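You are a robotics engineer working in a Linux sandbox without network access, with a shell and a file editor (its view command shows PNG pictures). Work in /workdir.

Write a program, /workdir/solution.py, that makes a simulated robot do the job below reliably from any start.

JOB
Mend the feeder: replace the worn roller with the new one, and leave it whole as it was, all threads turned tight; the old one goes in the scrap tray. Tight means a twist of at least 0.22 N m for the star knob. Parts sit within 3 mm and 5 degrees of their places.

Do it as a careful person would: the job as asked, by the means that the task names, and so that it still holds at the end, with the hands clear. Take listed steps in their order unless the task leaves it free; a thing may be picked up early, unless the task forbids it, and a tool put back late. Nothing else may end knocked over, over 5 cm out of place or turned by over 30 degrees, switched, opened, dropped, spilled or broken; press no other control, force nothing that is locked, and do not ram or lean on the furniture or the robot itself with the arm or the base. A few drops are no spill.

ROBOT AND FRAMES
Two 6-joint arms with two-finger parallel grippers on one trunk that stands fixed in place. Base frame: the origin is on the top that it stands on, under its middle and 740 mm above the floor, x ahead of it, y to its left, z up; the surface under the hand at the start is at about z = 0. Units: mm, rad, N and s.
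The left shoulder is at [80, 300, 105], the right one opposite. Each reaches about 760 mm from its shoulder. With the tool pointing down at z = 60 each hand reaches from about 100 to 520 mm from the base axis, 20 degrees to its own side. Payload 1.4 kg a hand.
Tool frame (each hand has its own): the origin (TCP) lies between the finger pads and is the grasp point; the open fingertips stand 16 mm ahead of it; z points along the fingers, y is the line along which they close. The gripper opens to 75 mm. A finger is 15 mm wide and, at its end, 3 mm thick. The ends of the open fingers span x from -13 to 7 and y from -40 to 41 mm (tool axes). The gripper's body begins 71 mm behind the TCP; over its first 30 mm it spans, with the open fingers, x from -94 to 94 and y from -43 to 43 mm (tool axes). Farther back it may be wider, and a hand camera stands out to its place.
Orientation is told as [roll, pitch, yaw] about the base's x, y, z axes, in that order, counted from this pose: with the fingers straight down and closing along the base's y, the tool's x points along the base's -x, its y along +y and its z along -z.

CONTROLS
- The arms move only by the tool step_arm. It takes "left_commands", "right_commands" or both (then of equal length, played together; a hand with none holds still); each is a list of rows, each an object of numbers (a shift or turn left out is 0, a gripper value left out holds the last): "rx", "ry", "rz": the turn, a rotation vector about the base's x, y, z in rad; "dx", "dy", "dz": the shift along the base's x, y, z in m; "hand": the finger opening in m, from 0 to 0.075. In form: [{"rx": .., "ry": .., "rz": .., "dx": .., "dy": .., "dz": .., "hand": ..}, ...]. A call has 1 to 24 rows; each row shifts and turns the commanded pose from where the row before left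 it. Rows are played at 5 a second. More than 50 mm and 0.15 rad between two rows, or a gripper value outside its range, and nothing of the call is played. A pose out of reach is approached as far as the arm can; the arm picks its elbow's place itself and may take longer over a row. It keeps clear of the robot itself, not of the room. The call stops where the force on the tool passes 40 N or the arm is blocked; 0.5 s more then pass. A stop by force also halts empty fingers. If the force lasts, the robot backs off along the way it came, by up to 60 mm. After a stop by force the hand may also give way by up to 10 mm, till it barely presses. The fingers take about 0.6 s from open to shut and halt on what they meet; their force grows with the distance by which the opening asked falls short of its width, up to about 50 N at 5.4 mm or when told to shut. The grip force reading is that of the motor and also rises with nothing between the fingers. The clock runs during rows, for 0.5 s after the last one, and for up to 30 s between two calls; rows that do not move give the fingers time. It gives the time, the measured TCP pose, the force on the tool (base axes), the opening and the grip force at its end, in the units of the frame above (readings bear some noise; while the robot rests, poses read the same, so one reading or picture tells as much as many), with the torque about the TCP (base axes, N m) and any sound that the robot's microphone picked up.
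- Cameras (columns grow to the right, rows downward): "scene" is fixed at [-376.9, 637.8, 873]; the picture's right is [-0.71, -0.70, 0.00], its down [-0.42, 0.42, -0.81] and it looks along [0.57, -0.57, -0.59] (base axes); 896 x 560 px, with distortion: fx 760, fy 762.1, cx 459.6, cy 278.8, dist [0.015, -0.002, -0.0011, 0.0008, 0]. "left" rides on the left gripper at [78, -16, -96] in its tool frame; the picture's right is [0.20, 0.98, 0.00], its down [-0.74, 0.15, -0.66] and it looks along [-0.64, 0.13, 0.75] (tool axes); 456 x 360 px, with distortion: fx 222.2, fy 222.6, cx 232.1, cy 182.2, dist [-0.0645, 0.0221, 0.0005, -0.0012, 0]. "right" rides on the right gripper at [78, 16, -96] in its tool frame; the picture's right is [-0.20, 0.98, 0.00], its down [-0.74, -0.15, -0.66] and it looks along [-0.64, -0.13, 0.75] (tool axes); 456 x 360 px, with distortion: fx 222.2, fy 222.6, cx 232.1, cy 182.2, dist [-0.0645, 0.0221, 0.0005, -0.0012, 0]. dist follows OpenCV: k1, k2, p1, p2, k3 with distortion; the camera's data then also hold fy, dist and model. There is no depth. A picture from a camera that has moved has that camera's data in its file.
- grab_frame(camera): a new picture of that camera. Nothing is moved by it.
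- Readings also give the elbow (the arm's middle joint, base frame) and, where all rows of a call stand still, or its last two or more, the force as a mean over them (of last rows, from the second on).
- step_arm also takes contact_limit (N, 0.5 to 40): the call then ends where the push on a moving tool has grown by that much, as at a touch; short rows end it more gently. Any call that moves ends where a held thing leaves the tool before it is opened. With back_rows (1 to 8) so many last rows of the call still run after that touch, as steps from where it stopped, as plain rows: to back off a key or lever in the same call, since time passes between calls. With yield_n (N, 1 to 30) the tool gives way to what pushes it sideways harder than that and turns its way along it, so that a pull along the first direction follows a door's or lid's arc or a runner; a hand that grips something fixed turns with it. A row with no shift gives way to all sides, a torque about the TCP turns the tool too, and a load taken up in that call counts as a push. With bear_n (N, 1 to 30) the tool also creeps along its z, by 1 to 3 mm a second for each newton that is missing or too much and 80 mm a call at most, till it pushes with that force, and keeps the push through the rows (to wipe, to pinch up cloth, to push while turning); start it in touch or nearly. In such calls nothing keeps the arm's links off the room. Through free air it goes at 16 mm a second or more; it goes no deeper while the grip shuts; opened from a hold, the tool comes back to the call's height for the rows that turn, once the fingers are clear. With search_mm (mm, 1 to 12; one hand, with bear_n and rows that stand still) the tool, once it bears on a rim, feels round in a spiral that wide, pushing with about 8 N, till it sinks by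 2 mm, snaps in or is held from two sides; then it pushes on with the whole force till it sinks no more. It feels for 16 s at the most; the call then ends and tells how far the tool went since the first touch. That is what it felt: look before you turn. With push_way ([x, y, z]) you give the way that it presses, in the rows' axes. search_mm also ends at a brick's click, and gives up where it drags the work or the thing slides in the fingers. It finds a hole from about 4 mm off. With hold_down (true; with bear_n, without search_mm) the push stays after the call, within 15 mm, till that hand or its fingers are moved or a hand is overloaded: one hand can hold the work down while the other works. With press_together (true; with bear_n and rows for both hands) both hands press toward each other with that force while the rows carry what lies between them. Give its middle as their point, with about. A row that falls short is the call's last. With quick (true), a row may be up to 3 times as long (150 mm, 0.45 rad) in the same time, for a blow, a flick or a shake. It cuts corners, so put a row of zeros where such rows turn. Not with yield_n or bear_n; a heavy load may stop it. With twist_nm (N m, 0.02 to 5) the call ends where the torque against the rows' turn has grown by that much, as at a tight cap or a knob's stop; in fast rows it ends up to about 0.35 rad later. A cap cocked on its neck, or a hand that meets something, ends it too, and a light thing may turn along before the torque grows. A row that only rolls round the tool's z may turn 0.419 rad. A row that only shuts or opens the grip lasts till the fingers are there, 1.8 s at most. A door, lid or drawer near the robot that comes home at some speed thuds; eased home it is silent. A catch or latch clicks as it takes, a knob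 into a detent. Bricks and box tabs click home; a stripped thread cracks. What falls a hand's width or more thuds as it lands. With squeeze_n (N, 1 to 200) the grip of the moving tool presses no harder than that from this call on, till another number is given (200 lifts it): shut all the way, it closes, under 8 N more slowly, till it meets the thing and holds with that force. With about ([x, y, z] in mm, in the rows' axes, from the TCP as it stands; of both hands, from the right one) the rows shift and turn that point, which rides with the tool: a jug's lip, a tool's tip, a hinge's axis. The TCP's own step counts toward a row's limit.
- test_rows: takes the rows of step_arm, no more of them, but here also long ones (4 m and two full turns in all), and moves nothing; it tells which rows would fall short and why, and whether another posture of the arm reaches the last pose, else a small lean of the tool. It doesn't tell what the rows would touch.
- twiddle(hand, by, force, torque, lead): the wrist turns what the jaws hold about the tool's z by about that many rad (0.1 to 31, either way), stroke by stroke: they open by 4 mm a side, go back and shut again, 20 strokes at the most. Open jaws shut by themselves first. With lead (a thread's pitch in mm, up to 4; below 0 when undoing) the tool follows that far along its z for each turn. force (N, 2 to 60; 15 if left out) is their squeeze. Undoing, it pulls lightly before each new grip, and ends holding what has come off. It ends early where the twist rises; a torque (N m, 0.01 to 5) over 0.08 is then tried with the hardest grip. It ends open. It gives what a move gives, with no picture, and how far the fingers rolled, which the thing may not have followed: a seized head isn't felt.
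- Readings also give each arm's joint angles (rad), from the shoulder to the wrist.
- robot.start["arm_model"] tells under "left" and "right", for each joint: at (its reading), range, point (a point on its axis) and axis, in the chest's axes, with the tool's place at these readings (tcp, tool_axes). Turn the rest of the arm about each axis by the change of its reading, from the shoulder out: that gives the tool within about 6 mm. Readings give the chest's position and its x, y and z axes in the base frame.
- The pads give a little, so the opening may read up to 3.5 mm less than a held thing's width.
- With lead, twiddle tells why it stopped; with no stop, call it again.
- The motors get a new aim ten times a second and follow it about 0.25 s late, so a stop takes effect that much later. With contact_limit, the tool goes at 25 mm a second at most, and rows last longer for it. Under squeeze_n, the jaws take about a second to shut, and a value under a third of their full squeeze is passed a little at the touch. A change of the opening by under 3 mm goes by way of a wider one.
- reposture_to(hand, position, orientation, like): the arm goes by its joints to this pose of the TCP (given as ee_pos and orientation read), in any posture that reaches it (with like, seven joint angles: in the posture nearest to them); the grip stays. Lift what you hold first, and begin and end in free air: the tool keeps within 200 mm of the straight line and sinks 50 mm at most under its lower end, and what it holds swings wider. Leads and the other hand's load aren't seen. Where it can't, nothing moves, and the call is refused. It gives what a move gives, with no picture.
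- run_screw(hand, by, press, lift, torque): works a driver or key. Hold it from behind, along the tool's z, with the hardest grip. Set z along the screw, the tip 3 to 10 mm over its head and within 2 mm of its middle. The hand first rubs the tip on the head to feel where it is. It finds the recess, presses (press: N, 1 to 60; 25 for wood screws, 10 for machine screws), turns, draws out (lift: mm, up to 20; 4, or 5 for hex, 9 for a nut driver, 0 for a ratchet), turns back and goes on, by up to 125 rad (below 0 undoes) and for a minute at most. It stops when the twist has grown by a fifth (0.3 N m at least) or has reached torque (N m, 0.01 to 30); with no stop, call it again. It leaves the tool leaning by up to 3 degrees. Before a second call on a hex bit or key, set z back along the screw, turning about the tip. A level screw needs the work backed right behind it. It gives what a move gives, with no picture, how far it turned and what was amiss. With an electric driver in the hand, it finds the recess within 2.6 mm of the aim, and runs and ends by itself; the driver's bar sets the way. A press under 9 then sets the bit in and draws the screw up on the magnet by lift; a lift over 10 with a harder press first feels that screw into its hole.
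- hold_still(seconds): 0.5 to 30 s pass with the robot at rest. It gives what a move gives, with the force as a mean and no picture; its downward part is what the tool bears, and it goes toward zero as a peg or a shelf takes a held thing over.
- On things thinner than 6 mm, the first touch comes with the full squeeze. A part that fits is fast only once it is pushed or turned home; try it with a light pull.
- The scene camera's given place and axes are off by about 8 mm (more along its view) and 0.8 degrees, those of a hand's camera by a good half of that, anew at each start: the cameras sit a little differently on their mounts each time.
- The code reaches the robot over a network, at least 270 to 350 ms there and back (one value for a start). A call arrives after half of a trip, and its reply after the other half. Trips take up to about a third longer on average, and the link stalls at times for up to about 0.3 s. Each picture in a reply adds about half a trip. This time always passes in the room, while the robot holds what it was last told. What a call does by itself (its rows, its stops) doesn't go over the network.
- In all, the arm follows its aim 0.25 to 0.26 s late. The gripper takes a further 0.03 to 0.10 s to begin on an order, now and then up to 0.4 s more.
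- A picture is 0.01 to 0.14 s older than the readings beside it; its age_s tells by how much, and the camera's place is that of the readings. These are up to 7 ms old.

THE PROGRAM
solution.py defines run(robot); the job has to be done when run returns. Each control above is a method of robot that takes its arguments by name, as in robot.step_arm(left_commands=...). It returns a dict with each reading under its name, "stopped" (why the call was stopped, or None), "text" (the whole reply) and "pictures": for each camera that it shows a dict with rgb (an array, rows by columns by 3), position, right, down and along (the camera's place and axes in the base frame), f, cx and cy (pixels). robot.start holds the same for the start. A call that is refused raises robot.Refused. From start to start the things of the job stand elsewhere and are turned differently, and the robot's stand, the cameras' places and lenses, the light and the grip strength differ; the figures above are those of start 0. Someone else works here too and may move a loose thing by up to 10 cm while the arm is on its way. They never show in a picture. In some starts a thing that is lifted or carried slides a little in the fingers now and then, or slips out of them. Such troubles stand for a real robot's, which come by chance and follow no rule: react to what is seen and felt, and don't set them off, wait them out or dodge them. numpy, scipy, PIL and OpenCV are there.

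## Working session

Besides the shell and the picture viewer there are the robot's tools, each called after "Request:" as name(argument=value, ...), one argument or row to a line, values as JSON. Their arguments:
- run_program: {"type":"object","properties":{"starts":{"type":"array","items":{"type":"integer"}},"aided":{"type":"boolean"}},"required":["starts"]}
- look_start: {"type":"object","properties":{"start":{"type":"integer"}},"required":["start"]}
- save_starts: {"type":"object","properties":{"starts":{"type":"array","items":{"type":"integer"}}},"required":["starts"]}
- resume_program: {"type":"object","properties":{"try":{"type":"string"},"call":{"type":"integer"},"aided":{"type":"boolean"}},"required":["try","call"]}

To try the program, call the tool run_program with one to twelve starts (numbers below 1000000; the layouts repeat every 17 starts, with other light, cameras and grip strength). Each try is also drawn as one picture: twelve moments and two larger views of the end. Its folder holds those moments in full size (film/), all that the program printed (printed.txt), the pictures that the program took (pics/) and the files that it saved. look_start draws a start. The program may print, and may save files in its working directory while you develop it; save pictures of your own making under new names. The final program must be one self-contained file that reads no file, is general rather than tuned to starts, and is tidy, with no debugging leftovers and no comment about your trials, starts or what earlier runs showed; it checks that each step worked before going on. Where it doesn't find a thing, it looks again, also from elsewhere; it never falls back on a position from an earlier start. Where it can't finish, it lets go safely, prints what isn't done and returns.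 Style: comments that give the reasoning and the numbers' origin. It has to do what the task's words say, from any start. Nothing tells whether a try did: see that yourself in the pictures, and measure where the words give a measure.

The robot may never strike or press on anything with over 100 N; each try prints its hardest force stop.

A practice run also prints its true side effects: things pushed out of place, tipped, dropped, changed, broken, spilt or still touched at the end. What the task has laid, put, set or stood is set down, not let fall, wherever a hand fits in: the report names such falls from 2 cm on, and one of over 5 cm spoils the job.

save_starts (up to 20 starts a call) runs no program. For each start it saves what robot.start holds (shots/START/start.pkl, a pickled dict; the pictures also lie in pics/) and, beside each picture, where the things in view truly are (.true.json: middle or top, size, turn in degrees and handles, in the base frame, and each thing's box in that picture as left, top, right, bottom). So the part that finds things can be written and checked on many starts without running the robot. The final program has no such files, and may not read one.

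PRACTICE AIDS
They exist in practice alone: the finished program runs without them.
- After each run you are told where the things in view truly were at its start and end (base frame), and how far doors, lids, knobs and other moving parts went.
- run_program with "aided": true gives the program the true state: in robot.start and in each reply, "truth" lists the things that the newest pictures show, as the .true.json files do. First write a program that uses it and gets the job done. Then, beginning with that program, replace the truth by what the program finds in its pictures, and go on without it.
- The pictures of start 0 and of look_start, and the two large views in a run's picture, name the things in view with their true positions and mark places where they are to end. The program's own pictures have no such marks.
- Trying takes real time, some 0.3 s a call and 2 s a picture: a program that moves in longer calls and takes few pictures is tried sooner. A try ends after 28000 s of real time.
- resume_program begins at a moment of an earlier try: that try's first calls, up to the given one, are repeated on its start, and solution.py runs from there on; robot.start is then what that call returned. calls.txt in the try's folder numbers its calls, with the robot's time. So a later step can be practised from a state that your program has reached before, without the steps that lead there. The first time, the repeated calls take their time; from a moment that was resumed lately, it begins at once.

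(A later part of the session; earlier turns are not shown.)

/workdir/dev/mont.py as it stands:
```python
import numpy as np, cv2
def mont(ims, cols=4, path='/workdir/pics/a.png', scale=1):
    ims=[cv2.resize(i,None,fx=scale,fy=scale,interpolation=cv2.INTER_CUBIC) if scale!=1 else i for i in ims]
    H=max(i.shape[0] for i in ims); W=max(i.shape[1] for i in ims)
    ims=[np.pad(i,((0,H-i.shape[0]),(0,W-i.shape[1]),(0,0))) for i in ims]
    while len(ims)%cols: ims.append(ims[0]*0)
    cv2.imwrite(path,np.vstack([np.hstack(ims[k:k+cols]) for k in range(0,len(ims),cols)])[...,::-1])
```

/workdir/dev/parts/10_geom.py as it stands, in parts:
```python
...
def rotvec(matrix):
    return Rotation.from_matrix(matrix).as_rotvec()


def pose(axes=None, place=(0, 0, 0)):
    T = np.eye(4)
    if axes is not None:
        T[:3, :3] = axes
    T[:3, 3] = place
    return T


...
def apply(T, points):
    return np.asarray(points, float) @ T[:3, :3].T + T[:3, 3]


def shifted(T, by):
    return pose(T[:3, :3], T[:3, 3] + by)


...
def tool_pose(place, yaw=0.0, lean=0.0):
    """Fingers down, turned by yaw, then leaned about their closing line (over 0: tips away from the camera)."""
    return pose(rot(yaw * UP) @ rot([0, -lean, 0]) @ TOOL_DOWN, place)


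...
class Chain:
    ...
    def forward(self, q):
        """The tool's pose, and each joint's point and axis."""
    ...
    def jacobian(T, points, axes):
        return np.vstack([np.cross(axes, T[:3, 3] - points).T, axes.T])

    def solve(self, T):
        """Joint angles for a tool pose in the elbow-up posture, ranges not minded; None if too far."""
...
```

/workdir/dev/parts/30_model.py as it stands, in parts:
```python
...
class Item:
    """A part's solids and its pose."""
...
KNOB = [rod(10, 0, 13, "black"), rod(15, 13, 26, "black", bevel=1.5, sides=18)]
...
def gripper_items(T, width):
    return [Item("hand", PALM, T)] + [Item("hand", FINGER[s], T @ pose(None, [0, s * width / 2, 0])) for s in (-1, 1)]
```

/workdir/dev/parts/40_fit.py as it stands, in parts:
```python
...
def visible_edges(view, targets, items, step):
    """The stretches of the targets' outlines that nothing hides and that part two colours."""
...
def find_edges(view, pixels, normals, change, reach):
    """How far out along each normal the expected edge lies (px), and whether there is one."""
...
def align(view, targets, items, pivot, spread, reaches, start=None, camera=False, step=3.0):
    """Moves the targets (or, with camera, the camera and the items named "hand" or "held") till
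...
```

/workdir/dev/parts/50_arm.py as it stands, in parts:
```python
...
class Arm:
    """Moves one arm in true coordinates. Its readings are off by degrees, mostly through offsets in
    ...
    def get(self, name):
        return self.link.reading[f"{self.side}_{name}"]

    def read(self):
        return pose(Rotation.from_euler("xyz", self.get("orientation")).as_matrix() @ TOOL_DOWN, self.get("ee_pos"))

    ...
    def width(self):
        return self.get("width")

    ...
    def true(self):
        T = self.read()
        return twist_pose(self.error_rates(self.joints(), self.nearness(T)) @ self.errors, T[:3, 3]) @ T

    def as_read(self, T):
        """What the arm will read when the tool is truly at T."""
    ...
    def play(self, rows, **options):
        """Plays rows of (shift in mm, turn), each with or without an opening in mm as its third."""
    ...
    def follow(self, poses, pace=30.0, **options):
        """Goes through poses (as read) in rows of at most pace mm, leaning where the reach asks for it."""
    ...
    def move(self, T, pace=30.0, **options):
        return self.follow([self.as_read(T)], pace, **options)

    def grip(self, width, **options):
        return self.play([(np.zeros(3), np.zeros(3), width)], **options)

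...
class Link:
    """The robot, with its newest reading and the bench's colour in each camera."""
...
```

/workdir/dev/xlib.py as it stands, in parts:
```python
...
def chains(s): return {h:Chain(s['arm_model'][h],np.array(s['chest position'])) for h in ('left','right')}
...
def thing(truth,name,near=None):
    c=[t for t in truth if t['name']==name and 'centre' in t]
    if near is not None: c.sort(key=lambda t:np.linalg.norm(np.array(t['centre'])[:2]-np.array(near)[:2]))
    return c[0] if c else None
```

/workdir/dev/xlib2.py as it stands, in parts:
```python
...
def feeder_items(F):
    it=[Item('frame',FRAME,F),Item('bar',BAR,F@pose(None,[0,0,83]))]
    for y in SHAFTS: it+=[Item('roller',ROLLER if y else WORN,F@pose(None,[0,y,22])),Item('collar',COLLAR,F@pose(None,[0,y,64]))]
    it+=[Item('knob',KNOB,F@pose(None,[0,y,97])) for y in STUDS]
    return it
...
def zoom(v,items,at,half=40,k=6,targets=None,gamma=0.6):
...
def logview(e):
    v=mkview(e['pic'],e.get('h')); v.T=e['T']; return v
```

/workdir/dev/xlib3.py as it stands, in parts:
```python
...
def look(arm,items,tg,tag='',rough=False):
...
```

View /workdir/pics/a.png

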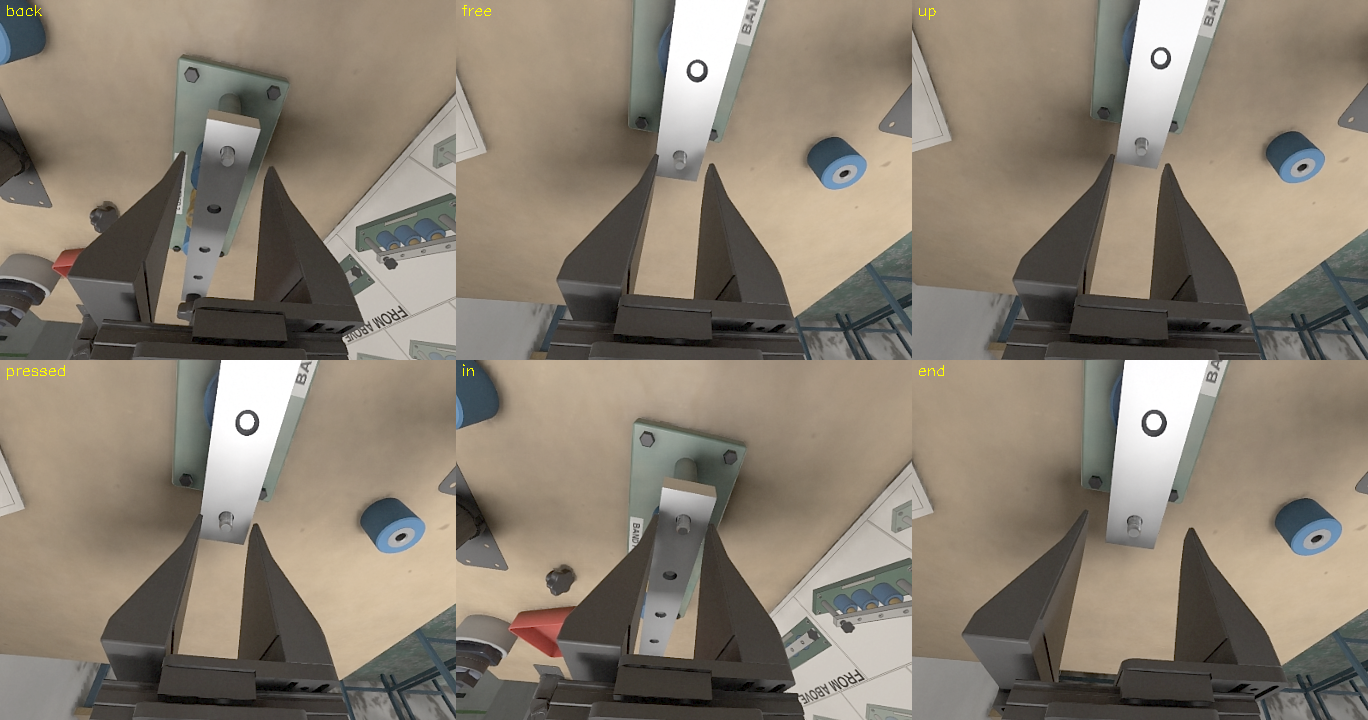

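```bash
cd /workdir; grep -n " 117.1 s" runs/008_start9/calls.txt
cat > solution.py <<'EOF'
exec(open('/workdir/dev/xlib3.py').read())
def b(r,tag):
    print(tag,r['t'],r['left_ee_pos'],round(np.degrees(r['left_orientation'][2]),1),'F',r['left_contact_force'],'Mz',r['left_ft_torque'][2],'w',r['left_width'],r['left_finger_force'],(r['stopped'] or '')[:90],r.get('heard',''))
def run(robot):
    link=Link(robot); link.reading=pickle.load(open('/workdir/shots/9/start.pkl','rb')); a=Arm(link,'left'); h='left'; link.reading=robot.start
    a.mount=pickle.load(open('/workdir/runs/008_start9/log.pkl','rb'))[0]['mount']
    c=np.array([320,300,0.]); F=pose(None,c)
    items=feeder_items(F)[:-1]; tg=[i for i in items if i.solids is not WORN and i.solids is not KNOB]
    k=c+[0,115,0]
    a.follow([shifted(a.read(),[0,0,20])]); look(a,items,tg,'first',True)
    a.move(tool_pose(k+[0,0,145],-1.2)); look(a,items,tg,'second')
    aim=[a.read()]
    def glide(steps,**o):
        rows=[]
        for z,deg,w in steps:
            T=a.as_read(tool_pose(k+[0,0,z],np.radians(deg))); rows.append((*gap(aim[0],T),w)); aim[0]=T
        r=a.play(rows,**o)
        if r['stopped']: aim[0]=a.read()
        return r
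    def knob(tag):
        v,t=look(a,items,tg,tag); kn=thing(t,'star knob',k); print('   KNOB',kn and (kn['centre'],kn['yaw'],kn['tilt']))
    for z in (140,134,131):
        a.move(tool_pose(k+[0,0,z],np.radians(30))); knob('down')
    aim[0]=a.read(); z=125; pitch=1.25
    b(glide([(z+2,30,30),(z,30,30),(z-3,30,30),(z-6,30,30)]),'press'); knob('pressed')
    b(glide([(z-6,30-7.5*i,30) for i in range(1,17)]),'in'); knob('in'); z0=a.read()[2,3]
    b(glide([(z+7,-90,30),(z+14,-90,30)]),'pull'); print('rose',a.read()[2,3]-z0); knob('pulled')
    if a.read()[2,3]-z0>3: return
    z=126.5
    glide([(z,-90,30)]*2+[(z,-90,50)]*2+[(z,-90+20*i,50) for i in range(1,10)],quick=True)
    for s in range(11):
        st=[(z,90,30)]*3+[(z-pitch*i/24,90-15*i,30) for i in range(1,13)]; z-=pitch/2
        b(glide(st,quick=True),'in %d'%s)
        if a.width()<31: return
        if s%5==0: knob('in')
        glide([(z,-90,50)]*2+[(z,-90+20*i,50) for i in range(1,10)],quick=True)
    for s in range(3):
        glide([(z,90,27)]*3); 
        for j in range(1,19):
            r=glide([(z-pitch*j/36,90-10*j+5,27),(z-pitch*j/36,90-10*j,27)]); b(r,'slow %d'%(90-10*j))
            if abs(r['left_ft_torque'][2])>0.2: knob('tight')
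            if abs(r['left_ft_torque'][2])>1.3 or 'crack' in r['text']: break
        else:
            z-=pitch/2; glide([(z,-90,50)]*2+[(z,-90+20*i,50) for i in range(1,10)],quick=True); continue
        break
    a.grip(60); knob('end')
EOF
```

```text
44:44 117.1 s step_arm
```

Request:
resume_program(
  try="008_start9",
  call=44,
  aided=true,
)

```text
start 9: the program ran to its end; ended at 142 s after 16 calls; force stops 0; side effects: unit knob0 is still touched; picture: runs/009_start9/film.png
truly, at the start (base frame, mm): rubber roller middle [320.0, 360.0, 43.0], turned -90.0 degrees; brass collar middle [320.0, 360.0, 73.0], turned -90.0 degrees; new roller middle [134.0, 441.0, 21.0], turned 156.0 degrees; brass collar middle [320.0, 300.0, 73.0], turned -90.0 degrees; rubber roller middle [320.0, 240.0, 43.0], turned -90.0 degrees; brass collar middle [320.0, 240.0, 73.0], turned -90.0 degrees; bridge bar middle [320.0, 300.0, 90.0], turned -90.0 degrees; star knob middle [320.0, 415.0, 110.0], turned -90.0 degrees; star knob middle [320.0, 185.0, 110.0], turned -90.0 degrees; worn roller middle [320.0, 300.0, 43.0], turned -90.0 degrees; leaflet middle [620.0, 294.0, 133.0], turned -93.0 degrees; edge band roll middle [650.0, -200.0, 11.0], turned -65.0 degrees; scrap tray middle [155.0, 48.0, 18.0], turned -67.0 degrees
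truly, at the end (base frame, mm): rubber roller middle [320.0, 360.0, 43.0], turned -90.0 degrees; brass collar middle [320.0, 360.0, 73.0], turned -90.0 degrees; new roller middle [134.0, 441.0, 21.0], turned 156.0 degrees; brass collar middle [320.0, 300.0, 73.0], turned -90.0 degrees; rubber roller middle [320.0, 240.0, 43.0], turned -90.0 degrees; brass collar middle [320.0, 240.0, 73.0], turned -90.0 degrees; bridge bar middle [320.0, 300.0, 90.0], turned -90.0 degrees; star knob middle [318.0, 418.0, 130.0], turned -91.0 degrees; star knob middle [320.0, 185.0, 110.0], turned -90.0 degrees; worn roller middle [320.0, 300.0, 43.0], turned -90.0 degrees; edge band roll middle [650.0, -200.0, 11.0], turned -65.0 degrees; leaflet middle [620.0, 294.0, 133.0], turned -93.0 degrees; scrap tray middle [155.0, 48.0, 18.0], turned -67.0 degrees
  look first 0.87 119 corr [0.49 3.28 1.36] [ 0.31 -1.79  1.81] true [317.79 413.08 151.76] [ 1.02 -0.11 89.81]
  look second 0.88 276 corr [-0.42  2.15  0.08] [ 0.04 -0.52  0.19] true [322.64 416.09 147.23] [ -0.76   0.11 -67.66]
  look down 0.89 232 corr [ 0.23 -1.34 -0.73] [-0.23  0.18 -0.19] true [318.84 413.3  141.92] [ 0.17  0.31 28.7 ]
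   KNOB ([317.0, 413.0, 136.0], 27.0, 1)
  look down 0.89 206 corr [ 0.22 -0.11 -0.19] [ 0.02 -0.   -0.13] true [321.32 414.96 136.33] [ 0.15 -0.21 29.74]
   KNOB ([319.0, 414.0, 130.0], 28.0, 1)
  look down 0.9 200 corr [-0.11 -0.13  0.19] [-0.02  0.08  0.  ] true [320.22 414.99 128.95] [ 0.17  0.1  30.22]
   KNOB ([318.0, 414.0, 123.0], 29.0, 1)
press 134.5 [320.3, 414.2, 127.1] 28.5 F [4.7, 1.6, 7.1] Mz 0.06 w 32.2 19.7  
  look pressed 0.89 202 corr [-0.22  0.07  0.1 ] [ 0.05  0.03 -0.04] true [319.61 415.11 127.33] [-0.35 -0.18 30.13]
   KNOB ([317.0, 414.0, 121.0], 29.0, 0)
in 139.2 [323.2, 413.5, 126.1] -91.1 F [1.9, -1.4, 6.9] Mz 0.07 w 32.2 20.1  
  look in 0.77 211 corr [ 0.31 -0.42 -0.15] [ 0.01 -0.24 -0.03] true [321.46 416.12 127.71] [  1.04   0.88 -89.31]
   KNOB ([322.0, 418.0, 121.0], -91.0, 2)
pull 141.0 [318.4, 413.0, 135.1] -91.3 F [-2.5, -1.1, -2.2] Mz 0.0 w 32.2 19.4  
rose 9.0
  look pulled 0.77 237 corr [ 0.47 -0.1  -0.09] [ 0.03 -0.03 -0.04] true [317.06 415.63 136.46] [ -0.45   0.57 -89.58]
   KNOB ([318.0, 418.0, 130.0], -91.0, 1)
```

```bash
cd /workdir; d=$(ls -d runs/* | tail -1); echo $d; ls -l --time-style=full-iso $d/solution.py $d/printed.txt | awk '{print $7,$9}'; sed -e 's/corr.*true/true/' $d/printed.txt | cut -c1-150 | grep -v "look tight"
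```

```text
runs/009_start9
17:37:29.861769858 runs/009_start9/printed.txt
17:31:30.571630521 runs/009_start9/solution.py
  look first 0.87 119 true [317.79 413.08 151.76] [ 1.02 -0.11 89.81]
  look second 0.88 276 true [322.64 416.09 147.23] [ -0.76   0.11 -67.66]
  look down 0.89 232 true [318.84 413.3  141.92] [ 0.17  0.31 28.7 ]
   KNOB ([317.0, 413.0, 136.0], 27.0, 1)
  look down 0.89 206 true [321.32 414.96 136.33] [ 0.15 -0.21 29.74]
   KNOB ([319.0, 414.0, 130.0], 28.0, 1)
  look down 0.9 200 true [320.22 414.99 128.95] [ 0.17  0.1  30.22]
   KNOB ([318.0, 414.0, 123.0], 29.0, 1)
press 134.5 [320.3, 414.2, 127.1] 28.5 F [4.7, 1.6, 7.1] Mz 0.06 w 32.2 19.7  
  look pressed 0.89 202 true [319.61 415.11 127.33] [-0.35 -0.18 30.13]
   KNOB ([317.0, 414.0, 121.0], 29.0, 0)
in 139.2 [323.2, 413.5, 126.1] -91.1 F [1.9, -1.4, 6.9] Mz 0.07 w 32.2 20.1  
  look in 0.77 211 true [321.46 416.12 127.71] [  1.04   0.88 -89.31]
   KNOB ([322.0, 418.0, 121.0], -91.0, 2)
pull 141.0 [318.4, 413.0, 135.1] -91.3 F [-2.5, -1.1, -2.2] Mz 0.0 w 32.2 19.4  
rose 9.0
  look pulled 0.77 237 true [317.06 415.63 136.46] [ -0.45   0.57 -89.58]
   KNOB ([318.0, 418.0, 130.0], -91.0, 1)
```

```bash
cd /workdir; python - <<'EOF'
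s=open('solution.py').read()
old=s[s.index("    for z in (140,134,131):"):s.index("    b(glide([(z-6,30-7.5*i")]
new='''    D=[]; play=a.play
    def logged(rows,**o):
        T0=a.read(); r=play(rows,**o); D.append((T0,rows,a.read(),r['stopped'],r['left_contact_force'])); pickle.dump(D,open('moves.pkl','wb')); return r
    a.play=logged
    rng=np.random.default_rng(0); a.move(tool_pose(k+[0,0,155],0.5))
    for i in range(50):
        d=rng.normal(size=3)*rng.choice([1,2,4])-0.3*(a.true()[:3,3]-k-[0,0,155]); a.play([(d,rng.normal(size=3)*0.004)])
    a.held=Item('knob',KNOB,None); a.in_hand=pose(TOOL_DOWN,[0,0,20])
    def inhand(v):
        T=v.T@inv(a.mount); it=Item('held',KNOB,T@a.in_hand); R=np.kron(np.eye(2),T[:3,:3])
        fit=align(v,[it],items+gripper_items(T,a.width())+[it],T[:3,3],R@np.diag(np.array([3,0.5,3,0.005,0.03,0.02])**2)@R.T,[6,4,3,2,2],step=1.5)
        a.in_hand=inv(T)@it.T; print('  inhand',fit.share,fit.count,a.in_hand[:3,3],np.degrees(rotvec(a.in_hand[:3,:3]@TOOL_DOWN)),'centre',apply(it.T,[0,0,13]))
    def knob(tag):
        v,t=look(a,items,tg,tag); kn=thing(t,'star knob',k); print('   KNOB',kn and (kn['centre'],kn['yaw'],kn['tilt'])); 
        if a.held: inhand(v)
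    def goal(z,deg): return pose(rot(np.radians(deg)*UP),k+[0,0,z])@inv(a.in_hand)
    for z in (125,116,111):
        a.move(goal(z,30)); knob('down')
    for i in range(6):
        e=goal(111,30)[:3,3]-a.true()[:3,3]; print('err',e)
        if np.hypot(*e[:2])<0.6: break
        a.move(goal(111,30))
    def glide(steps,**o):
        rows=[]
        for z,deg,w in steps:
            T=a.as_read(goal(z-20,deg)); rows.append((*gap(aim[0],T),w)); aim[0]=T
        r=a.play(rows,**o)
        if r['stopped']: aim[0]=a.read()
        return r
    aim[0]=a.read(); z=125; pitch=1.25
    b(glide([(z+2,30,30),(z,30,30),(z-3,30,30),(z-6,30,30)]),'press'); knob('pressed')
'''
s=s.replace(old,new).replace("    z=126.5\n","    z=124.6; a.held=None\n")
open('solution.py','w').write(s)
EOF
```

```text
(no output)
```

Request:
resume_program(
  try="008_start9",
  call=44,
  aided=true,
)

```text
start 9: the program ran to its end; ended at 195 s after 67 calls; force stops 0; side effects: unit knob0 is still touched; picture: runs/010_start9/film.png
truly, at the start (base frame, mm): rubber roller middle [320.0, 360.0, 43.0], turned -90.0 degrees; brass collar middle [320.0, 360.0, 73.0], turned -90.0 degrees; new roller middle [134.0, 441.0, 21.0], turned 156.0 degrees; brass collar middle [320.0, 300.0, 73.0], turned -90.0 degrees; rubber roller middle [320.0, 240.0, 43.0], turned -90.0 degrees; brass collar middle [320.0, 240.0, 73.0], turned -90.0 degrees; bridge bar middle [320.0, 300.0, 90.0], turned -90.0 degrees; star knob middle [320.0, 415.0, 110.0], turned -90.0 degrees; star knob middle [320.0, 185.0, 110.0], turned -90.0 degrees; worn roller middle [320.0, 300.0, 43.0], turned -90.0 degrees; leaflet middle [620.0, 294.0, 133.0], turned -93.0 degrees; edge band roll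 middle [650.0, -200.0, 11.0], turned -65.0 degrees; scrap tray middle [155.0, 48.0, 18.0], turned -67.0 degrees
truly, at the end (base frame, mm): rubber roller middle [320.0, 360.0, 43.0], turned -90.0 degrees; brass collar middle [320.0, 360.0, 73.0], turned -90.0 degrees; new roller middle [134.0, 441.0, 21.0], turned 156.0 degrees; brass collar middle [320.0, 300.0, 73.0], turned -90.0 degrees; rubber roller middle [320.0, 240.0, 43.0], turned -90.0 degrees; brass collar middle [320.0, 240.0, 73.0], turned -90.0 degrees; bridge bar middle [320.0, 300.0, 90.0], turned -90.0 degrees; star knob middle [319.0, 417.0, 135.0], turned -90.0 degrees; star knob middle [320.0, 185.0, 110.0], turned -90.0 degrees; worn roller middle [320.0, 300.0, 43.0], turned -90.0 degrees; scrap tray top [155.0, 48.0, 4.0], turned -67.0 degrees; edge band roll middle [650.0, -200.0, 11.0], turned -65.0 degrees; leaflet middle [620.0, 294.0, 133.0], turned -93.0 degrees; scrap tray middle [155.0, 48.0, 18.0], turned -67.0 degrees
  look first 0.88 120 corr [0.71 3.09 1.08] [ 0.28 -1.71  1.75] true [318.31 413.39 151.68] [ 0.99 -0.2  89.87]
  look second 0.82 254 corr [-0.67  2.48  0.13] [ 0.04 -0.52  0.31] true [322.47 416.49 146.81] [ -0.6    0.32 -67.94]
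  look down 0.95 225 corr [ 0.69 -1.36 -0.56] [-0.21  0.04 -0.22] true [324.45 413.73 141.2 ] [-0.77  0.81 29.37]
   KNOB ([322.0, 413.0, 135.0], 28.0, 1)
  inhand 0.25 20 [ 0.24  0.41 23.78] [-0.03  1.4  -0.1 ] centre [324.26 413.92 130.42]
  look down 0.93 203 corr [-0.63 -0.33  0.1 ] [ 0.02  0.13 -0.03] true [319.87 414.09 140.11] [-0.09 -1.4  29.9 ]
   KNOB ([318.0, 413.0, 134.0], 29.0, 1)
  inhand 0.29333333333333333 22 [-0.02  0.76 24.37] [-0.06  2.35 -0.16] centre [320.22 415.13 128.74]
  look down 0.95 202 corr [ 0.   -0.03  0.04] [-0.03  0.02  0.  ] true [318.72 413.81 136.14] [ 0.04 -2.3  29.92]
   KNOB ([317.0, 413.0, 130.0], 29.0, 2)
  inhand 0.29333333333333333 22 [-0.2   0.94 24.72] [-0.07  3.15 -0.19] centre [319.46 415.31 124.44]
err [ 0.38 -0.38 -0.47]
press 187.5 [321.7, 414.0, 124.8] 28.1 F [3.8, 1.3, 1.6] Mz 0.0 w 32.2 19.5  
  look pressed 0.95 159 corr [-0.1   0.17  0.02] [-0.   -0.04  0.04] true [321.02 414.86 125.33] [-0.07 -3.83 29.88]
   KNOB ([319.0, 415.0, 119.0], 29.0, 4)
  inhand 0.2987012987012987 23 [-0.17  1.16 24.7 ] [-0.1   3.23 -0.11] centre [321.92 416.67 113.69]
in 192.3 [320.9, 411.7, 124.2] -91.2 F [4.6, 0.2, 3.8] Mz 0.07 w 32.2 19.8  
  look in 0.84 219 corr [ 0.51 -0.88 -0.08] [-0.19 -0.21 -0.06] true [319.47 414.31 125.52] [  0.33  -4.45 -89.57]
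   KNOB ([320.0, 416.0, 119.0], -90.0, 4)
  inhand 0.21311475409836064 13 [-0.64  0.97 25.1 ] [-0.1   3.23  0.01] centre [320.51 412.01 113.55]
pull 194.2 [319.6, 412.6, 140.7] -91.2 F [-1.0, -1.6, -2.9] Mz 0.01 w 32.2 19.6  
rose 16.499999999999986
  look pulled 0.84 234 corr [ 0.38  0.05 -0.11] [ 0.04 -0.21 -0.08] true [318.42 415.48 141.9 ] [  0.28  -4.38 -89.59]
   KNOB ([319.0, 417.0, 135.0], -90.0, 4)
  inhand 0.37662337662337664 29 [-0.32  1.14 25.04] [-0.1   4.27  0.06] centre [319.62 413.27 129.96]
```

```bash
cd /workdir; d=$(ls -d runs/* | tail -1); echo $d; ls -l --time-style=full-iso $d/solution.py $d/printed.txt | awk '{print $7,$9}'; sed -e 's/corr.*true/true/' $d/printed.txt | cut -c1-150 | grep -v "look tight" | head -70
```

```text
runs/010_start9
17:45:12.389749087 runs/010_start9/printed.txt
17:40:04.548071132 runs/010_start9/solution.py
  look first 0.88 120 true [318.31 413.39 151.68] [ 0.99 -0.2  89.87]
  look second 0.82 254 true [322.47 416.49 146.81] [ -0.6    0.32 -67.94]
  look down 0.95 225 true [324.45 413.73 141.2 ] [-0.77  0.81 29.37]
   KNOB ([322.0, 413.0, 135.0], 28.0, 1)
  inhand 0.25 20 [ 0.24  0.41 23.78] [-0.03  1.4  -0.1 ] centre [324.26 413.92 130.42]
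  look down 0.93 203 true [319.87 414.09 140.11] [-0.09 -1.4  29.9 ]
   KNOB ([318.0, 413.0, 134.0], 29.0, 1)
  inhand 0.29333333333333333 22 [-0.02  0.76 24.37] [-0.06  2.35 -0.16] centre [320.22 415.13 128.74]
  look down 0.95 202 true [318.72 413.81 136.14] [ 0.04 -2.3  29.92]
   KNOB ([317.0, 413.0, 130.0], 29.0, 2)
  inhand 0.29333333333333333 22 [-0.2   0.94 24.72] [-0.07  3.15 -0.19] centre [319.46 415.31 124.44]
err [ 0.38 -0.38 -0.47]
press 187.5 [321.7, 414.0, 124.8] 28.1 F [3.8, 1.3, 1.6] Mz 0.0 w 32.2 19.5  
  look pressed 0.95 159 true [321.02 414.86 125.33] [-0.07 -3.83 29.88]
   KNOB ([319.0, 415.0, 119.0], 29.0, 4)
  inhand 0.2987012987012987 23 [-0.17  1.16 24.7 ] [-0.1   3.23 -0.11] centre [321.92 416.67 113.69]
in 192.3 [320.9, 411.7, 124.2] -91.2 F [4.6, 0.2, 3.8] Mz 0.07 w 32.2 19.8  
  look in 0.84 219 true [319.47 414.31 125.52] [  0.33  -4.45 -89.57]
   KNOB ([320.0, 416.0, 119.0], -90.0, 4)
  inhand 0.21311475409836064 13 [-0.64  0.97 25.1 ] [-0.1   3.23  0.01] centre [320.51 412.01 113.55]
pull 194.2 [319.6, 412.6, 140.7] -91.2 F [-1.0, -1.6, -2.9] Mz 0.01 w 32.2 19.6  
rose 16.499999999999986
  look pulled 0.84 234 true [318.42 415.48 141.9 ] [  0.28  -4.38 -89.59]
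   KNOB ([319.0, 417.0, 135.0], -90.0, 4)
  inhand 0.37662337662337664 29 [-0.32  1.14 25.04] [-0.1   4.27  0.06] centre [319.62 413.27 129.96]
```

```bash
cd /workdir; cat > dev/t_z.py <<'EOF'
exec(open('/workdir/dev/xlib2.py').read())
L=pickle.load(open('runs/010_start9/log.pkl','rb'))
F=pose(None,[320,300,0]); items=feeder_items(F)[:-1]; ims=[]
for i in (2,4,6):
    e=L[i]; v=logview(e); T=v.T@inv(e['mount']); kn=thing(e['truth'],'star knob',[320,415])
    print(apply(inv(T),kn['centre'])+[0,0,13])
    it=Item('held',KNOB,T@pose(TOOL_DOWN,[2.3,0,19.3])); al=items+gripper_items(T,e['w'])+[it]
    ims.append(zoom(v,al,apply(it.T,[0,0,18]),45,5,targets=al[-3:]))
    ed=visible_edges(v,[it],al,1.5); off,found=find_edges(v,ed[1],ed[2],ed[3],6)
    print(np.round(off[found],1),found.mean())
    a=cv2.resize((255*(v.rgb/255.)**0.6).astype('uint8')[130:220,185:275],None,fx=5,fy=5,interpolation=cv2.INTER_CUBIC)
    for u,n,o,f in zip(ed[1],ed[2],off,found):
        cv2.circle(a,tuple(((u-[185,130]+.5)*5).astype(int).tolist()),1,(255,255,0),-1)
        if f: cv2.circle(a,tuple(((u+n*o-[185,130]+.5)*5).astype(int).tolist()),1,(255,0,0),-1)
    ims.append(a)
mont(ims[::2]+ims[1::2],3)
EOF
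python dev/t_z.py
cat > dev/t_play.py <<'EOF'
exec(open('/workdir/dev/xlib2.py').read())
D=pickle.load(open('runs/010_start9/moves.pkl','rb')); ch=chains(pickle.load(open('shots/9/start.pkl','rb')))['left']
C=D[0][0].copy(); np.set_printoptions(precision=1)
for T0,rows,T1,st,Fo in D[:52]:
    q0=ch.solve(C)
    for r in rows: C=pose(rot(r[1])@C[:3,:3],C[:3,3]+r[0])
    dq=ch.solve(C)-q0; dm=ch.solve(T1)-ch.solve(T0)
    print('cmd',dq*1000,'got',dm*1000,'u',(ch.solve(C)-ch.solve(T1))*1000)
EOF
python dev/t_play.py
```

```text
[ 2.41  0.65 19.23]
[ 0.   0.   0.4  0.6  0.8  4.1  3.9  3.6  3.2  2.9  2.   4.6  4.6  5.   4.8  5.5 -1.8 -3.1 -3.3 -3.4 -3.7 -3.6 -3.4 -2.6 -1.1 -0.8  0.8  3.3  4.3  6.2  3.6  3.1 -0.3 -1.4 -3.  -3.8 -4.5 -4.9 -5.
 -4.7 -4.3 -4.4 -3.1 -4.4  0.4  1.5  4.5  5.5 -3.6 -4.4 -3.  -2.6 -1.5 -0.8 -0.3  1.  -4.9 -5.2 -5.8 -6.  -5.3 -5.3 -5.1 -3.3] 0.7804878048780488
[ 2.14  0.15 19.06]
[ 0.1  0.5  0.6  0.8  4.7  1.5  1.   4.6  4.6  5.   4.8  5.5  4.4 -1.8 -3.1 -3.3 -3.5 -3.7 -3.6 -3.4 -2.7 -2.2 -0.8  0.8  3.3  4.3  6.1  3.6  3.1  0.6 -1.4 -3.3 -3.9 -4.6 -4.9 -5.  -4.7 -4.2 -4.4
 -3.1 -4.   0.4  1.4  5.1  0.6 -3.6 -4.3 -4.4 -5.2 -3.3 -3.1 -1.6 -1.1  1.1 -4.9 -5.8 -5.  -2.7] 0.7435897435897436
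[ 2.18  0.51 19.37]
[-0.   4.6  4.7  5.5 -2.  -3.2 -3.5 -3.6 -3.6 -3.2 -2.7 -1.1  0.5  2.6  3.4  4.8 -3.4 -3.9 -4.7 -4.8 -4.7 -4.4 -3.9 -4.  -2.8 -0.7  0.5  3.1  3.3 -0.3  1.7  2.4  4.5  5.5  6.  -1.1 -0.4 -1.9 -5.1] 0.582089552238806
cmd [-168.9  143.1 -203.9   45.1   -5.2 1518.5] got [-166.7  142.1 -204.9   54.5   -1.7 1506.4] u [-2.2  1.   1.  -9.3 -3.4 12.1]
cmd [-0.5  5.1 -7.5  4.6 -1.5  4.7] got [ 0.8  3.  -6.8  1.  -0.2  9.8] u [-3.5  3.1  0.4 -5.7 -4.8  7. ]
cmd [ 3.2  3.5  2.6 -5.1 -2.  -6.2] got [ 0.3  3.8 -2.4  0.6 -0.  -1.7] u [ -0.6   2.9   5.4 -11.3  -6.7   2.5]
cmd [ 2.1 -1.2  6.  -2.8 -0.7  6.2] got [ 2.7 -0.8  2.6 -1.8 -0.   0.7] u [ -1.3   2.5   8.9 -12.4  -7.4   8. ]
cmd [-15.1   8.5   1.2  -7.    3.3 -14.6] got [-11.    1.6   0.3 -10.    0.7 -11. ] u [-5.4  9.3  9.8 -9.4 -4.9  4.4]
cmd [  7.  -19.2  31.4 -11.3  -4.3   6.2] got [  4.1  -0.9  32.2 -11.3  -0.9   1.1] u [-2.5 -8.9  9.  -9.4 -8.3  9.5]
cmd [ -0.4   8.9 -22.5  14.2  -2.7   2.6] got [ -2.5   0.2 -15.5  15.1  -4.    0.5] u [ -0.3  -0.2   1.9 -10.2  -7.   11.6]
cmd [ 23.7  20.8 -55.   34.    2.4  22.6] got [ 20.3  13.3 -53.   31.    1.4  23.3] u [ 3.   7.3 -0.2 -7.3 -6.  10.9]
cmd [ -8.6  15.6 -28.6  12.1   5.9 -13.2] got [ -5.2   9.6 -12.2   1.5  -0.8  -3.2] u [ -0.3  13.4 -16.6   3.3   0.7   0.9]
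cmd [ -4.8  -4.1  22.3 -16.4   3.1  -9.5] got [-0.7  2.1 -1.9 -1.9  5.3 -3.7] u [ -4.5   7.1   7.6 -11.1  -1.5  -4.9]
cmd [  0.7 -15.5  29.6 -18.6   5.5   2.2] got [ -2.   -3.4  26.4 -17.9   2.9  -5. ] u [ -1.8  -5.   10.9 -11.8   1.1   2.3]
cmd [-10.    0.8  -6.    8.8  -7.7  -7.6] got [-5.   1.  -1.2  2.1 -1.9 -4. ] u [-6.9 -5.2  6.1 -5.1 -4.7 -1.3]
cmd [  2.3   2.8 -18.7  15.6  -6.1   5.8] got [ 0.2  1.1 -7.5 13.2 -3.4  0.2] u [-4.8 -3.4 -5.1 -2.7 -7.4  4.3]
cmd [ -6.6  -2.7   3.9  -4.6  -2.7 -11.9] got [-5.1 -0.   0.1 -0.1  0.3 -5.1] u [ -6.3  -6.1  -1.3  -7.3 -10.4  -2.4]
cmd [ -2.   20.6 -43.9  30.7   0.1  -3.2] got [ -3.7  -0.4 -11.1   4.5  -0.6  -1.7] u [ -4.6  14.9 -34.1  19.   -9.7  -3.9]
cmd [ 10.3   3.4   6.1 -10.5   3.7   8.1] got [ 4.9 -0.3  2.5 -4.1  1.   1.9] u [  0.8  18.6 -30.5  12.5  -7.    2.3]
cmd [  5.3 -14.8  21.   -8.4   3.3   1.1] got [ 3.1  0.2  5.4 -3.6  0.  -2.9] u [  3.    3.7 -14.9   7.8  -3.7   6.4]
cmd [14.6  3.1 11.1 -9.3 -8.2 11.9] got [ 12.8   0.5  14.8 -12.4  -5.7  12.8] u [  4.8   6.4 -18.6  10.9  -6.2   5.5]
cmd [-3.4 -6.4  2.4  0.1  1.3  2.4] got [-0.1 -0.5  2.7 -0.2 -0.1 -0.1] u [  1.5   0.5 -18.9  11.2  -4.8   8. ]
cmd [ -7.9  15.1 -40.9  24.7   3.8 -13.5] got [ -3.8  -0.5 -22.6  17.2   1.4  -1.8] u [ -2.5  16.2 -37.2  18.6  -2.4  -3.6]
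cmd [  5.1 -18.2  50.3 -34.6   0.    1. ] got [  3.   -4.1  36.5 -30.4  -0.   -2. ] u [ -0.4   2.  -23.3  14.5  -2.3  -0.7]
cmd [-7.9 -6.   0.7  9.2  1.7 -2.2] got [-4.4 -6.7  2.   1.7  0.3 -3.4] u [ -4.    2.8 -24.7  21.9  -1.    0.5]
cmd [ 29.1   4.9 -28.9  25.3   0.6  30.7] got [23.3 -0.7 -8.9 21.9  0.2 22.2] u [  1.9   8.4 -44.7  25.4  -0.6   8.9]
cmd [-12.7   5.7  -1.6  -7.   -1.2  -8.5] got [-6.  -0.7 -4.3 -2.   0.4  1. ] u [ -4.8  14.7 -41.9  20.4  -2.3  -0.6]
cmd [-10.1  -5.6  22.7 -16.5  -1.2 -16.2] got [-10.7  -1.3   6.1 -10.1  -0.9 -17.6] u [ -4.3  10.4 -25.3  14.   -2.7   0.9]
cmd [-3.  -2.8  8.  -7.1  1.6 -5. ] got [-5.2  1.5  0.9 -2.5  0.3 -7.2] u [ -2.    6.1 -18.2   9.3  -1.3   3.1]
cmd [-15.3  -2.9   2.2  -4.9  -1.7  -8.8] got [-11.   -0.4   4.5  -4.1   2.1  -2. ] u [ -6.4   3.6 -20.6   8.4  -5.1  -3.7]
cmd [-0.3  5.2 -8.6  5.   2.4 -0.8] got [-1.2 -0.3  0.3 -0.1  0.  -0.2] u [ -5.4   9.1 -29.5  13.5  -2.8  -4.3]
cmd [-17.7 -20.9  55.6 -35.2  -0.4 -21.9] got [-17.9 -12.   45.2 -31.5  -1.  -23.9] u [ -5.3   0.2 -19.1   9.9  -2.2  -2.3]
cmd [  8.7  11.5 -20.9  15.3   0.2  10.1] got [ 3.9  0.  -0.9  5.9 -0.2  1.9] u [ -0.4  11.6 -39.1  19.3  -1.8   5.9]
cmd [16.4 -8.9 10.9 -3.8  3.3 15.4] got [ 9.8 -2.8  0.6 -1.8 -0.4  9.8] u [  6.1   5.5 -28.8  17.2   1.9  11.5]
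cmd [ 24.4  16.  -21.5   2.4   0.3  21.9] got [ 25.1   2.4 -15.2   3.   -0.6  25.1] u [  5.5  19.1 -35.1  16.6   2.7   8.4]
cmd [ -9.4  -2.9  -5.9   9.9  -1.  -14.6] got [-2.5 -2.4 -0.7  6.   0.1 -6.5] u [ -1.4  18.6 -40.3  20.5   1.7   0.4]
cmd [-22.6   7.  -15.7  11.8  -1.1 -23.5] got [-20.8   1.5 -14.5   9.8   1.  -22.8] u [ -3.2  24.1 -41.5  22.5  -0.4  -0.3]
cmd [  5.4  19.8 -15.7   8.6   1.5   5.1] got [  3.6  17.  -17.3   7.4   1.7   2.5] u [ -1.4  26.9 -39.9  23.8  -0.5   2.3]
cmd [  3.  -17.9  15.6   3.8   6.4   2.8] got [ 1.3 -1.5  0.7  9.9  4.7  1.3] u [  0.4  10.4 -25.   17.7   1.3   3.8]
cmd [ 0.8  3.  -1.3  5.2 -3.9  6.9] got [-1.6  0.3  0.2  0.5 -2.2  3.4] u [  2.7  13.1 -26.5  22.4  -0.5   7.3]
cmd [ -4.2  -6.4  13.6  -6.5 -13.3   0.1] got [ 0.8 -0.5  3.5  2.7 -7.3  0.8] u [ -2.3   7.2 -16.4  13.2  -6.4   6.7]
cmd [-7.4 -0.2  5.2 -7.1  7.3 -8.5] got [-5.7  0.5  8.4 -5.9  4.1 -3.7] u [ -4.1   6.5 -19.7  12.   -3.3   1.8]
cmd [  7.4  15.3 -18.9   7.7   1.3   3.8] got [ 2.6  0.1 -1.8  1.6 -1.9 -1.4] u [  0.7  21.6 -36.8  18.1  -0.    7. ]
cmd [ -3.3   8.1 -10.5  -0.8  -1.1   6. ] got [ -2.8  10.1 -13.4   1.4  -0.1   2.2] u [  0.2  19.7 -33.9  15.8  -1.   10.8]
cmd [  4.4 -13.7  31.1 -14.6   1.1   2. ] got [  2.2  -0.9  15.6 -10.7  -0.3   2.1] u [  2.4   6.8 -18.4  12.    0.3  10.7]
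cmd [14.6 -6.3  6.2 -0.2 11.  12.2] got [16.3 -0.4  9.5 -1.3 12.7 15.3] u [  0.7   0.9 -21.8  13.1  -1.3   7.6]
cmd [ -2.7 -13.4   5.8   4.1  -4.9   2.7] got [  0.7 -10.2   2.1   2.1  -1.9   2.7] u [ -2.7  -2.3 -18.1  15.1  -4.4   7.6]
cmd [ 0.6 -0.7 -5.8 -3.5 -6.6  0.7] got [-0.6 -7.  -1.1 -4.  -2.5  2.4] u [ -1.4   4.1 -22.8  15.6  -8.4   5.9]
cmd [ -3.2 -11.9  13.9  -5.5  -6.5  -1. ] got [ -4.3 -12.5  10.3  -3.2  -8.7   0.7] u [ -0.3   4.7 -19.2  13.3  -6.2   4.3]
cmd [  4.7  10.1 -21.3  12.7  -0.6  -0.4] got [ 0.2  2.6 -7.6 10.9 -0.3 -0.9] u [  4.2  12.2 -32.9  15.1  -6.5   4.7]
cmd [-11.7  18.1 -26.6  15.4 -12.9 -12.5] got [ -3.6   6.1 -22.3  11.8  -6.6  -3.6] u [ -3.9  24.2 -37.2  18.8 -12.8  -4.1]
cmd [ 4.2 -4.5  6.1 -3.2  1.   2.4] got [-0.1  1.  -0.4 -0.6 -1.  -0.1] u [  0.5  18.7 -30.7  16.1 -10.8  -1.6]
cmd [  4.9  10.2 -20.   10.   -3.5   1. ] got [  5.4   4.1 -13.9   4.7  -1.6  -2.6] u [  0.1  24.9 -36.9  21.4 -12.7   2.1]
cmd [-7.2 14.1 -5.1 -6.1 -3.4 -3.6] got [-3.2  9.5  0.7 -3.4 -4.3 -1.2] u [ -4.   29.5 -42.7  18.7 -11.8  -0.3]
cmd [-11.7 -27.4  72.  -64.6  15.1  28.4] got [-12.4  -3.   55.6 -61.5   3.6  20.6] u [ -3.2   5.1 -26.3  15.6  -0.2   7.5]
```

View /workdir/pics/a.png

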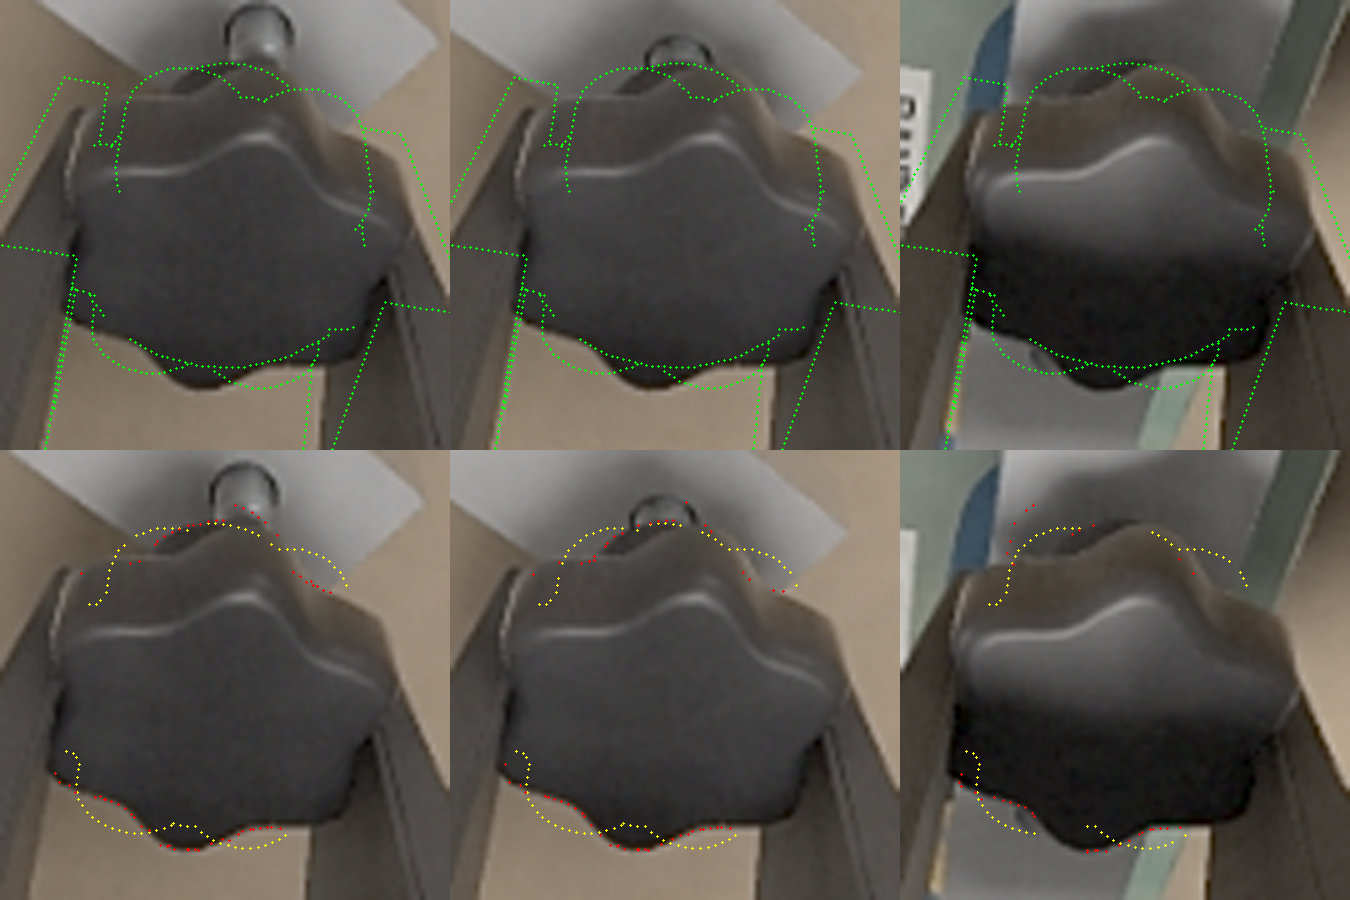

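```bash
cd /workdir; cat > dev/t_play.py <<'EOF'
exec(open('/workdir/dev/xlib2.py').read())
D=pickle.load(open('runs/010_start9/moves.pkl','rb')); ch=chains(pickle.load(open('shots/9/start.pkl','rb')))['left']
C=D[0][0].copy(); S=[]
for T0,rows,T1,st,Fo in D[:51]:
    q0=ch.solve(C)
    for r in rows: C=pose(rot(r[1])@C[:3,:3],C[:3,3]+r[0])
    S.append(((ch.solve(C)-q0)*1000,(ch.solve(T1)-ch.solve(T0))*1000))
for meas in (0,1):
  for d in (0,2,3,4,5,6,8,10,12,14):
    u=np.zeros(6); E=[]
    for i,(c,g) in enumerate(S):
        un=np.clip(u+c,-d,d); pred=c-(un-u)
        if i not in (0,14,19,22,50): E.append(pred-g)
        u=np.clip(u+c-g,-d,d) if meas and i else un
    print(meas,d,np.sqrt(np.mean(np.square(E),0)))
for r in (150,220,300,380):
    T=tool_pose([60+r,300,125],1.57); q=ch.solve(T); J=ch.jacobian(*ch.forward(q)); print(r,np.linalg.solve(J,[0,0,-10,0,0,0])*1000,np.linalg.solve(J,[10,0,0,0,0,0])*1000)
EOF
python dev/t_play.py
```

```text
0 0 [3.5  7.91 9.22 4.92 2.77 4.64]
0 2 [2.19 5.96 7.35 3.63 2.2  3.07]
0 3 [2.3  5.16 6.63 3.44 2.01 2.69]
0 4 [2.53 4.45 5.86 3.52 1.92 2.59]
0 5 [2.67 3.88 5.22 3.76 1.9  2.66]
0 6 [2.76 3.29 4.72 4.1  2.1  2.93]
0 8 [3.24 2.46 4.25 4.74 2.74 3.61]
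0 10 [4.08 2.49 4.57 5.46 3.16 4.21]
0 12 [5.14 2.61 5.41 6.49 3.18 4.95]
0 14 [5.87 2.95 6.36 6.99 3.24 5.55]
1 0 [3.5  7.91 9.22 4.92 2.77 4.64]
1 2 [2.19 6.2  7.8  3.46 1.94 3.43]
1 3 [2.04 5.57 6.92 3.17 1.74 3.06]
1 4 [2.09 4.94 6.06 3.   1.73 2.72]
1 5 [2.29 4.33 5.32 3.21 1.75 2.55]
1 6 [2.61 3.8  4.76 3.61 1.88 2.63]
1 8 [3.18 3.11 3.98 4.55 2.19 3.08]
1 10 [4.06 2.94 3.93 5.47 2.53 3.87]
1 12 [5.08 2.99 4.87 6.15 2.75 4.46]
1 14 [5.61 3.15 5.99 6.73 2.97 5.18]
150 [ -0.    -3.59  41.75 -38.16  -0.    -0.  ] [ 18.04  38.68 -21.03 -17.65  -0.    18.04]
220 [  0.    -0.08  39.7  -39.63  -0.     0.  ] [  8.77  37.74 -30.62  -7.12  -0.     8.77]
300 [  0.     0.3   39.31 -39.6    0.    -0.  ] [  4.81  37.7  -42.37   4.67  -0.     4.81]
380 [  0.    -3.6   44.96 -41.37  -0.     0.  ] [  3.02  43.16 -62.28  19.12   0.     3.02]
```

```bash
cd /workdir
cat > dev/t_lay.py <<'EOF'
import json,glob,numpy as np,cv2
ims=[]
for s in range(17):
    th={}
    for f in glob.glob(f'/workdir/shots/{s}/pics/*.true.json'):
        for t in json.load(open(f))['things']:
            if 'centre' in t: th[(t['name'],tuple(t['centre']))]=t
    im=np.full((330,220,3),255,np.uint8); P=lambda p:(int(p[0]/4+10),int(165-p[1]/4))
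    for t in th.values():
        c=t['centre']; b=cv2.boxPoints(((c[0],c[1]),tuple(t['size'][:2]),t['yaw']))
        cv2.polylines(im,[np.array([P(p) for p in b])],True,{'scrap tray':(0,0,255),'new roller':(255,0,0),'leaflet':(0,150,0)}.get(t['name'],(0,0,0)))
    for y in (-300,0,300): cv2.circle(im,P((60 if y else 0,y)),10,(128,128,128),-1)
    cv2.putText(im,str(s),(5,15),0,0.5,(0,0,0)); cv2.rectangle(im,(0,0),(219,329),(200,200,200)); ims.append(im)
    g=lambda n:[(t['centre'][:2],t['yaw']) for t in th.values() if t['name']==n]
    print(s,g('bridge bar'),g('new roller'),g('scrap tray'),g('leaflet'))
ims.append(ims[0]*0)
cv2.imwrite('/workdir/pics/a.png',np.vstack([np.hstack(ims[k:k+6]) for k in (0,6,12)]))
EOF
python dev/t_lay.py
```

```text
0 [([370.0, -50.0], -90.0)] [([387.0, 272.0], 31.0)] [([395.0, -341.0], -115.0)] [([655.0, -90.0], -72.0)]
1 [([370.0, 50.0], -90.0)] [([203.0, 98.0], 67.0)] [([246.0, -147.0], -125.0)] [([617.0, 115.0], -94.0)]
2 [([370.0, 300.0], -90.0)] [([324.0, 503.0], 179.0)] [([226.0, 122.0], -62.0)] [([668.0, 259.0], -86.0)]
3 [([270.0, 300.0], -90.0)] [([126.0, 509.0], -179.0)] [([193.0, 38.0], -117.0)] [([456.0, 237.0], -95.0)]
4 [([320.0, 250.0], -90.0)] [([202.0, 508.0], -88.0)] [([166.0, 39.0], -91.0)] [([539.0, 230.0], -104.0)]
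5 [([370.0, 50.0], -90.0)] [([357.0, 286.0], -131.0)] [([206.0, -167.0], -107.0)] [([604.0, 96.0], -82.0)]
6 [([370.0, 250.0], -90.0)] [([350.0, 496.0], 10.0)] [([300.0, -91.0], -72.0)] [([571.0, 175.0], -85.0)]
7 [([370.0, 50.0], -90.0)] [([242.0, 107.0], 20.0)] [([255.0, -141.0], -117.0)] [([558.0, 46.0], -93.0)]
8 [([320.0, 300.0], -90.0)] [([211.0, 426.0], 131.0)] [([223.0, 20.0], -50.0)] [([516.0, 328.0], -73.0)]
9 [([320.0, 300.0], -90.0)] [([134.0, 441.0], 156.0)] [([155.0, 48.0], -67.0)] [([620.0, 294.0], -93.0)]
10 [([370.0, 50.0], -90.0)] [([354.0, 341.0], 130.0)] [([209.0, -226.0], -54.0)] [([623.0, 18.0], -86.0)]
11 [([320.0, 200.0], -90.0)] [([255.0, 461.0], -178.0)] [([275.0, -47.0], -104.0)] [([597.0, 171.0], -109.0)]
12 [([320.0, 250.0], -90.0)] [([201.0, 410.0], 174.0)] [([319.0, -23.0], -110.0)] [([618.0, 187.0], -103.0)]
13 [([370.0, 150.0], -90.0)] [([215.0, 49.0], 145.0)] [([223.0, -136.0], -71.0)] [([594.0, 168.0], -86.0)]
14 [([370.0, 50.0], -90.0)] [([273.0, 200.0], -72.0)] [([416.0, -234.0], -66.0)] [([667.0, 106.0], -88.0)]
15 [([370.0, 150.0], -90.0)] [([196.0, 204.0], -132.0)] [([293.0, -160.0], -82.0)] [([579.0, 223.0], -100.0)]
16 [([370.0, 200.0], -90.0)] [] [([264.0, -119.0], -123.0)] [([594.0, 131.0], -92.0)]
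```

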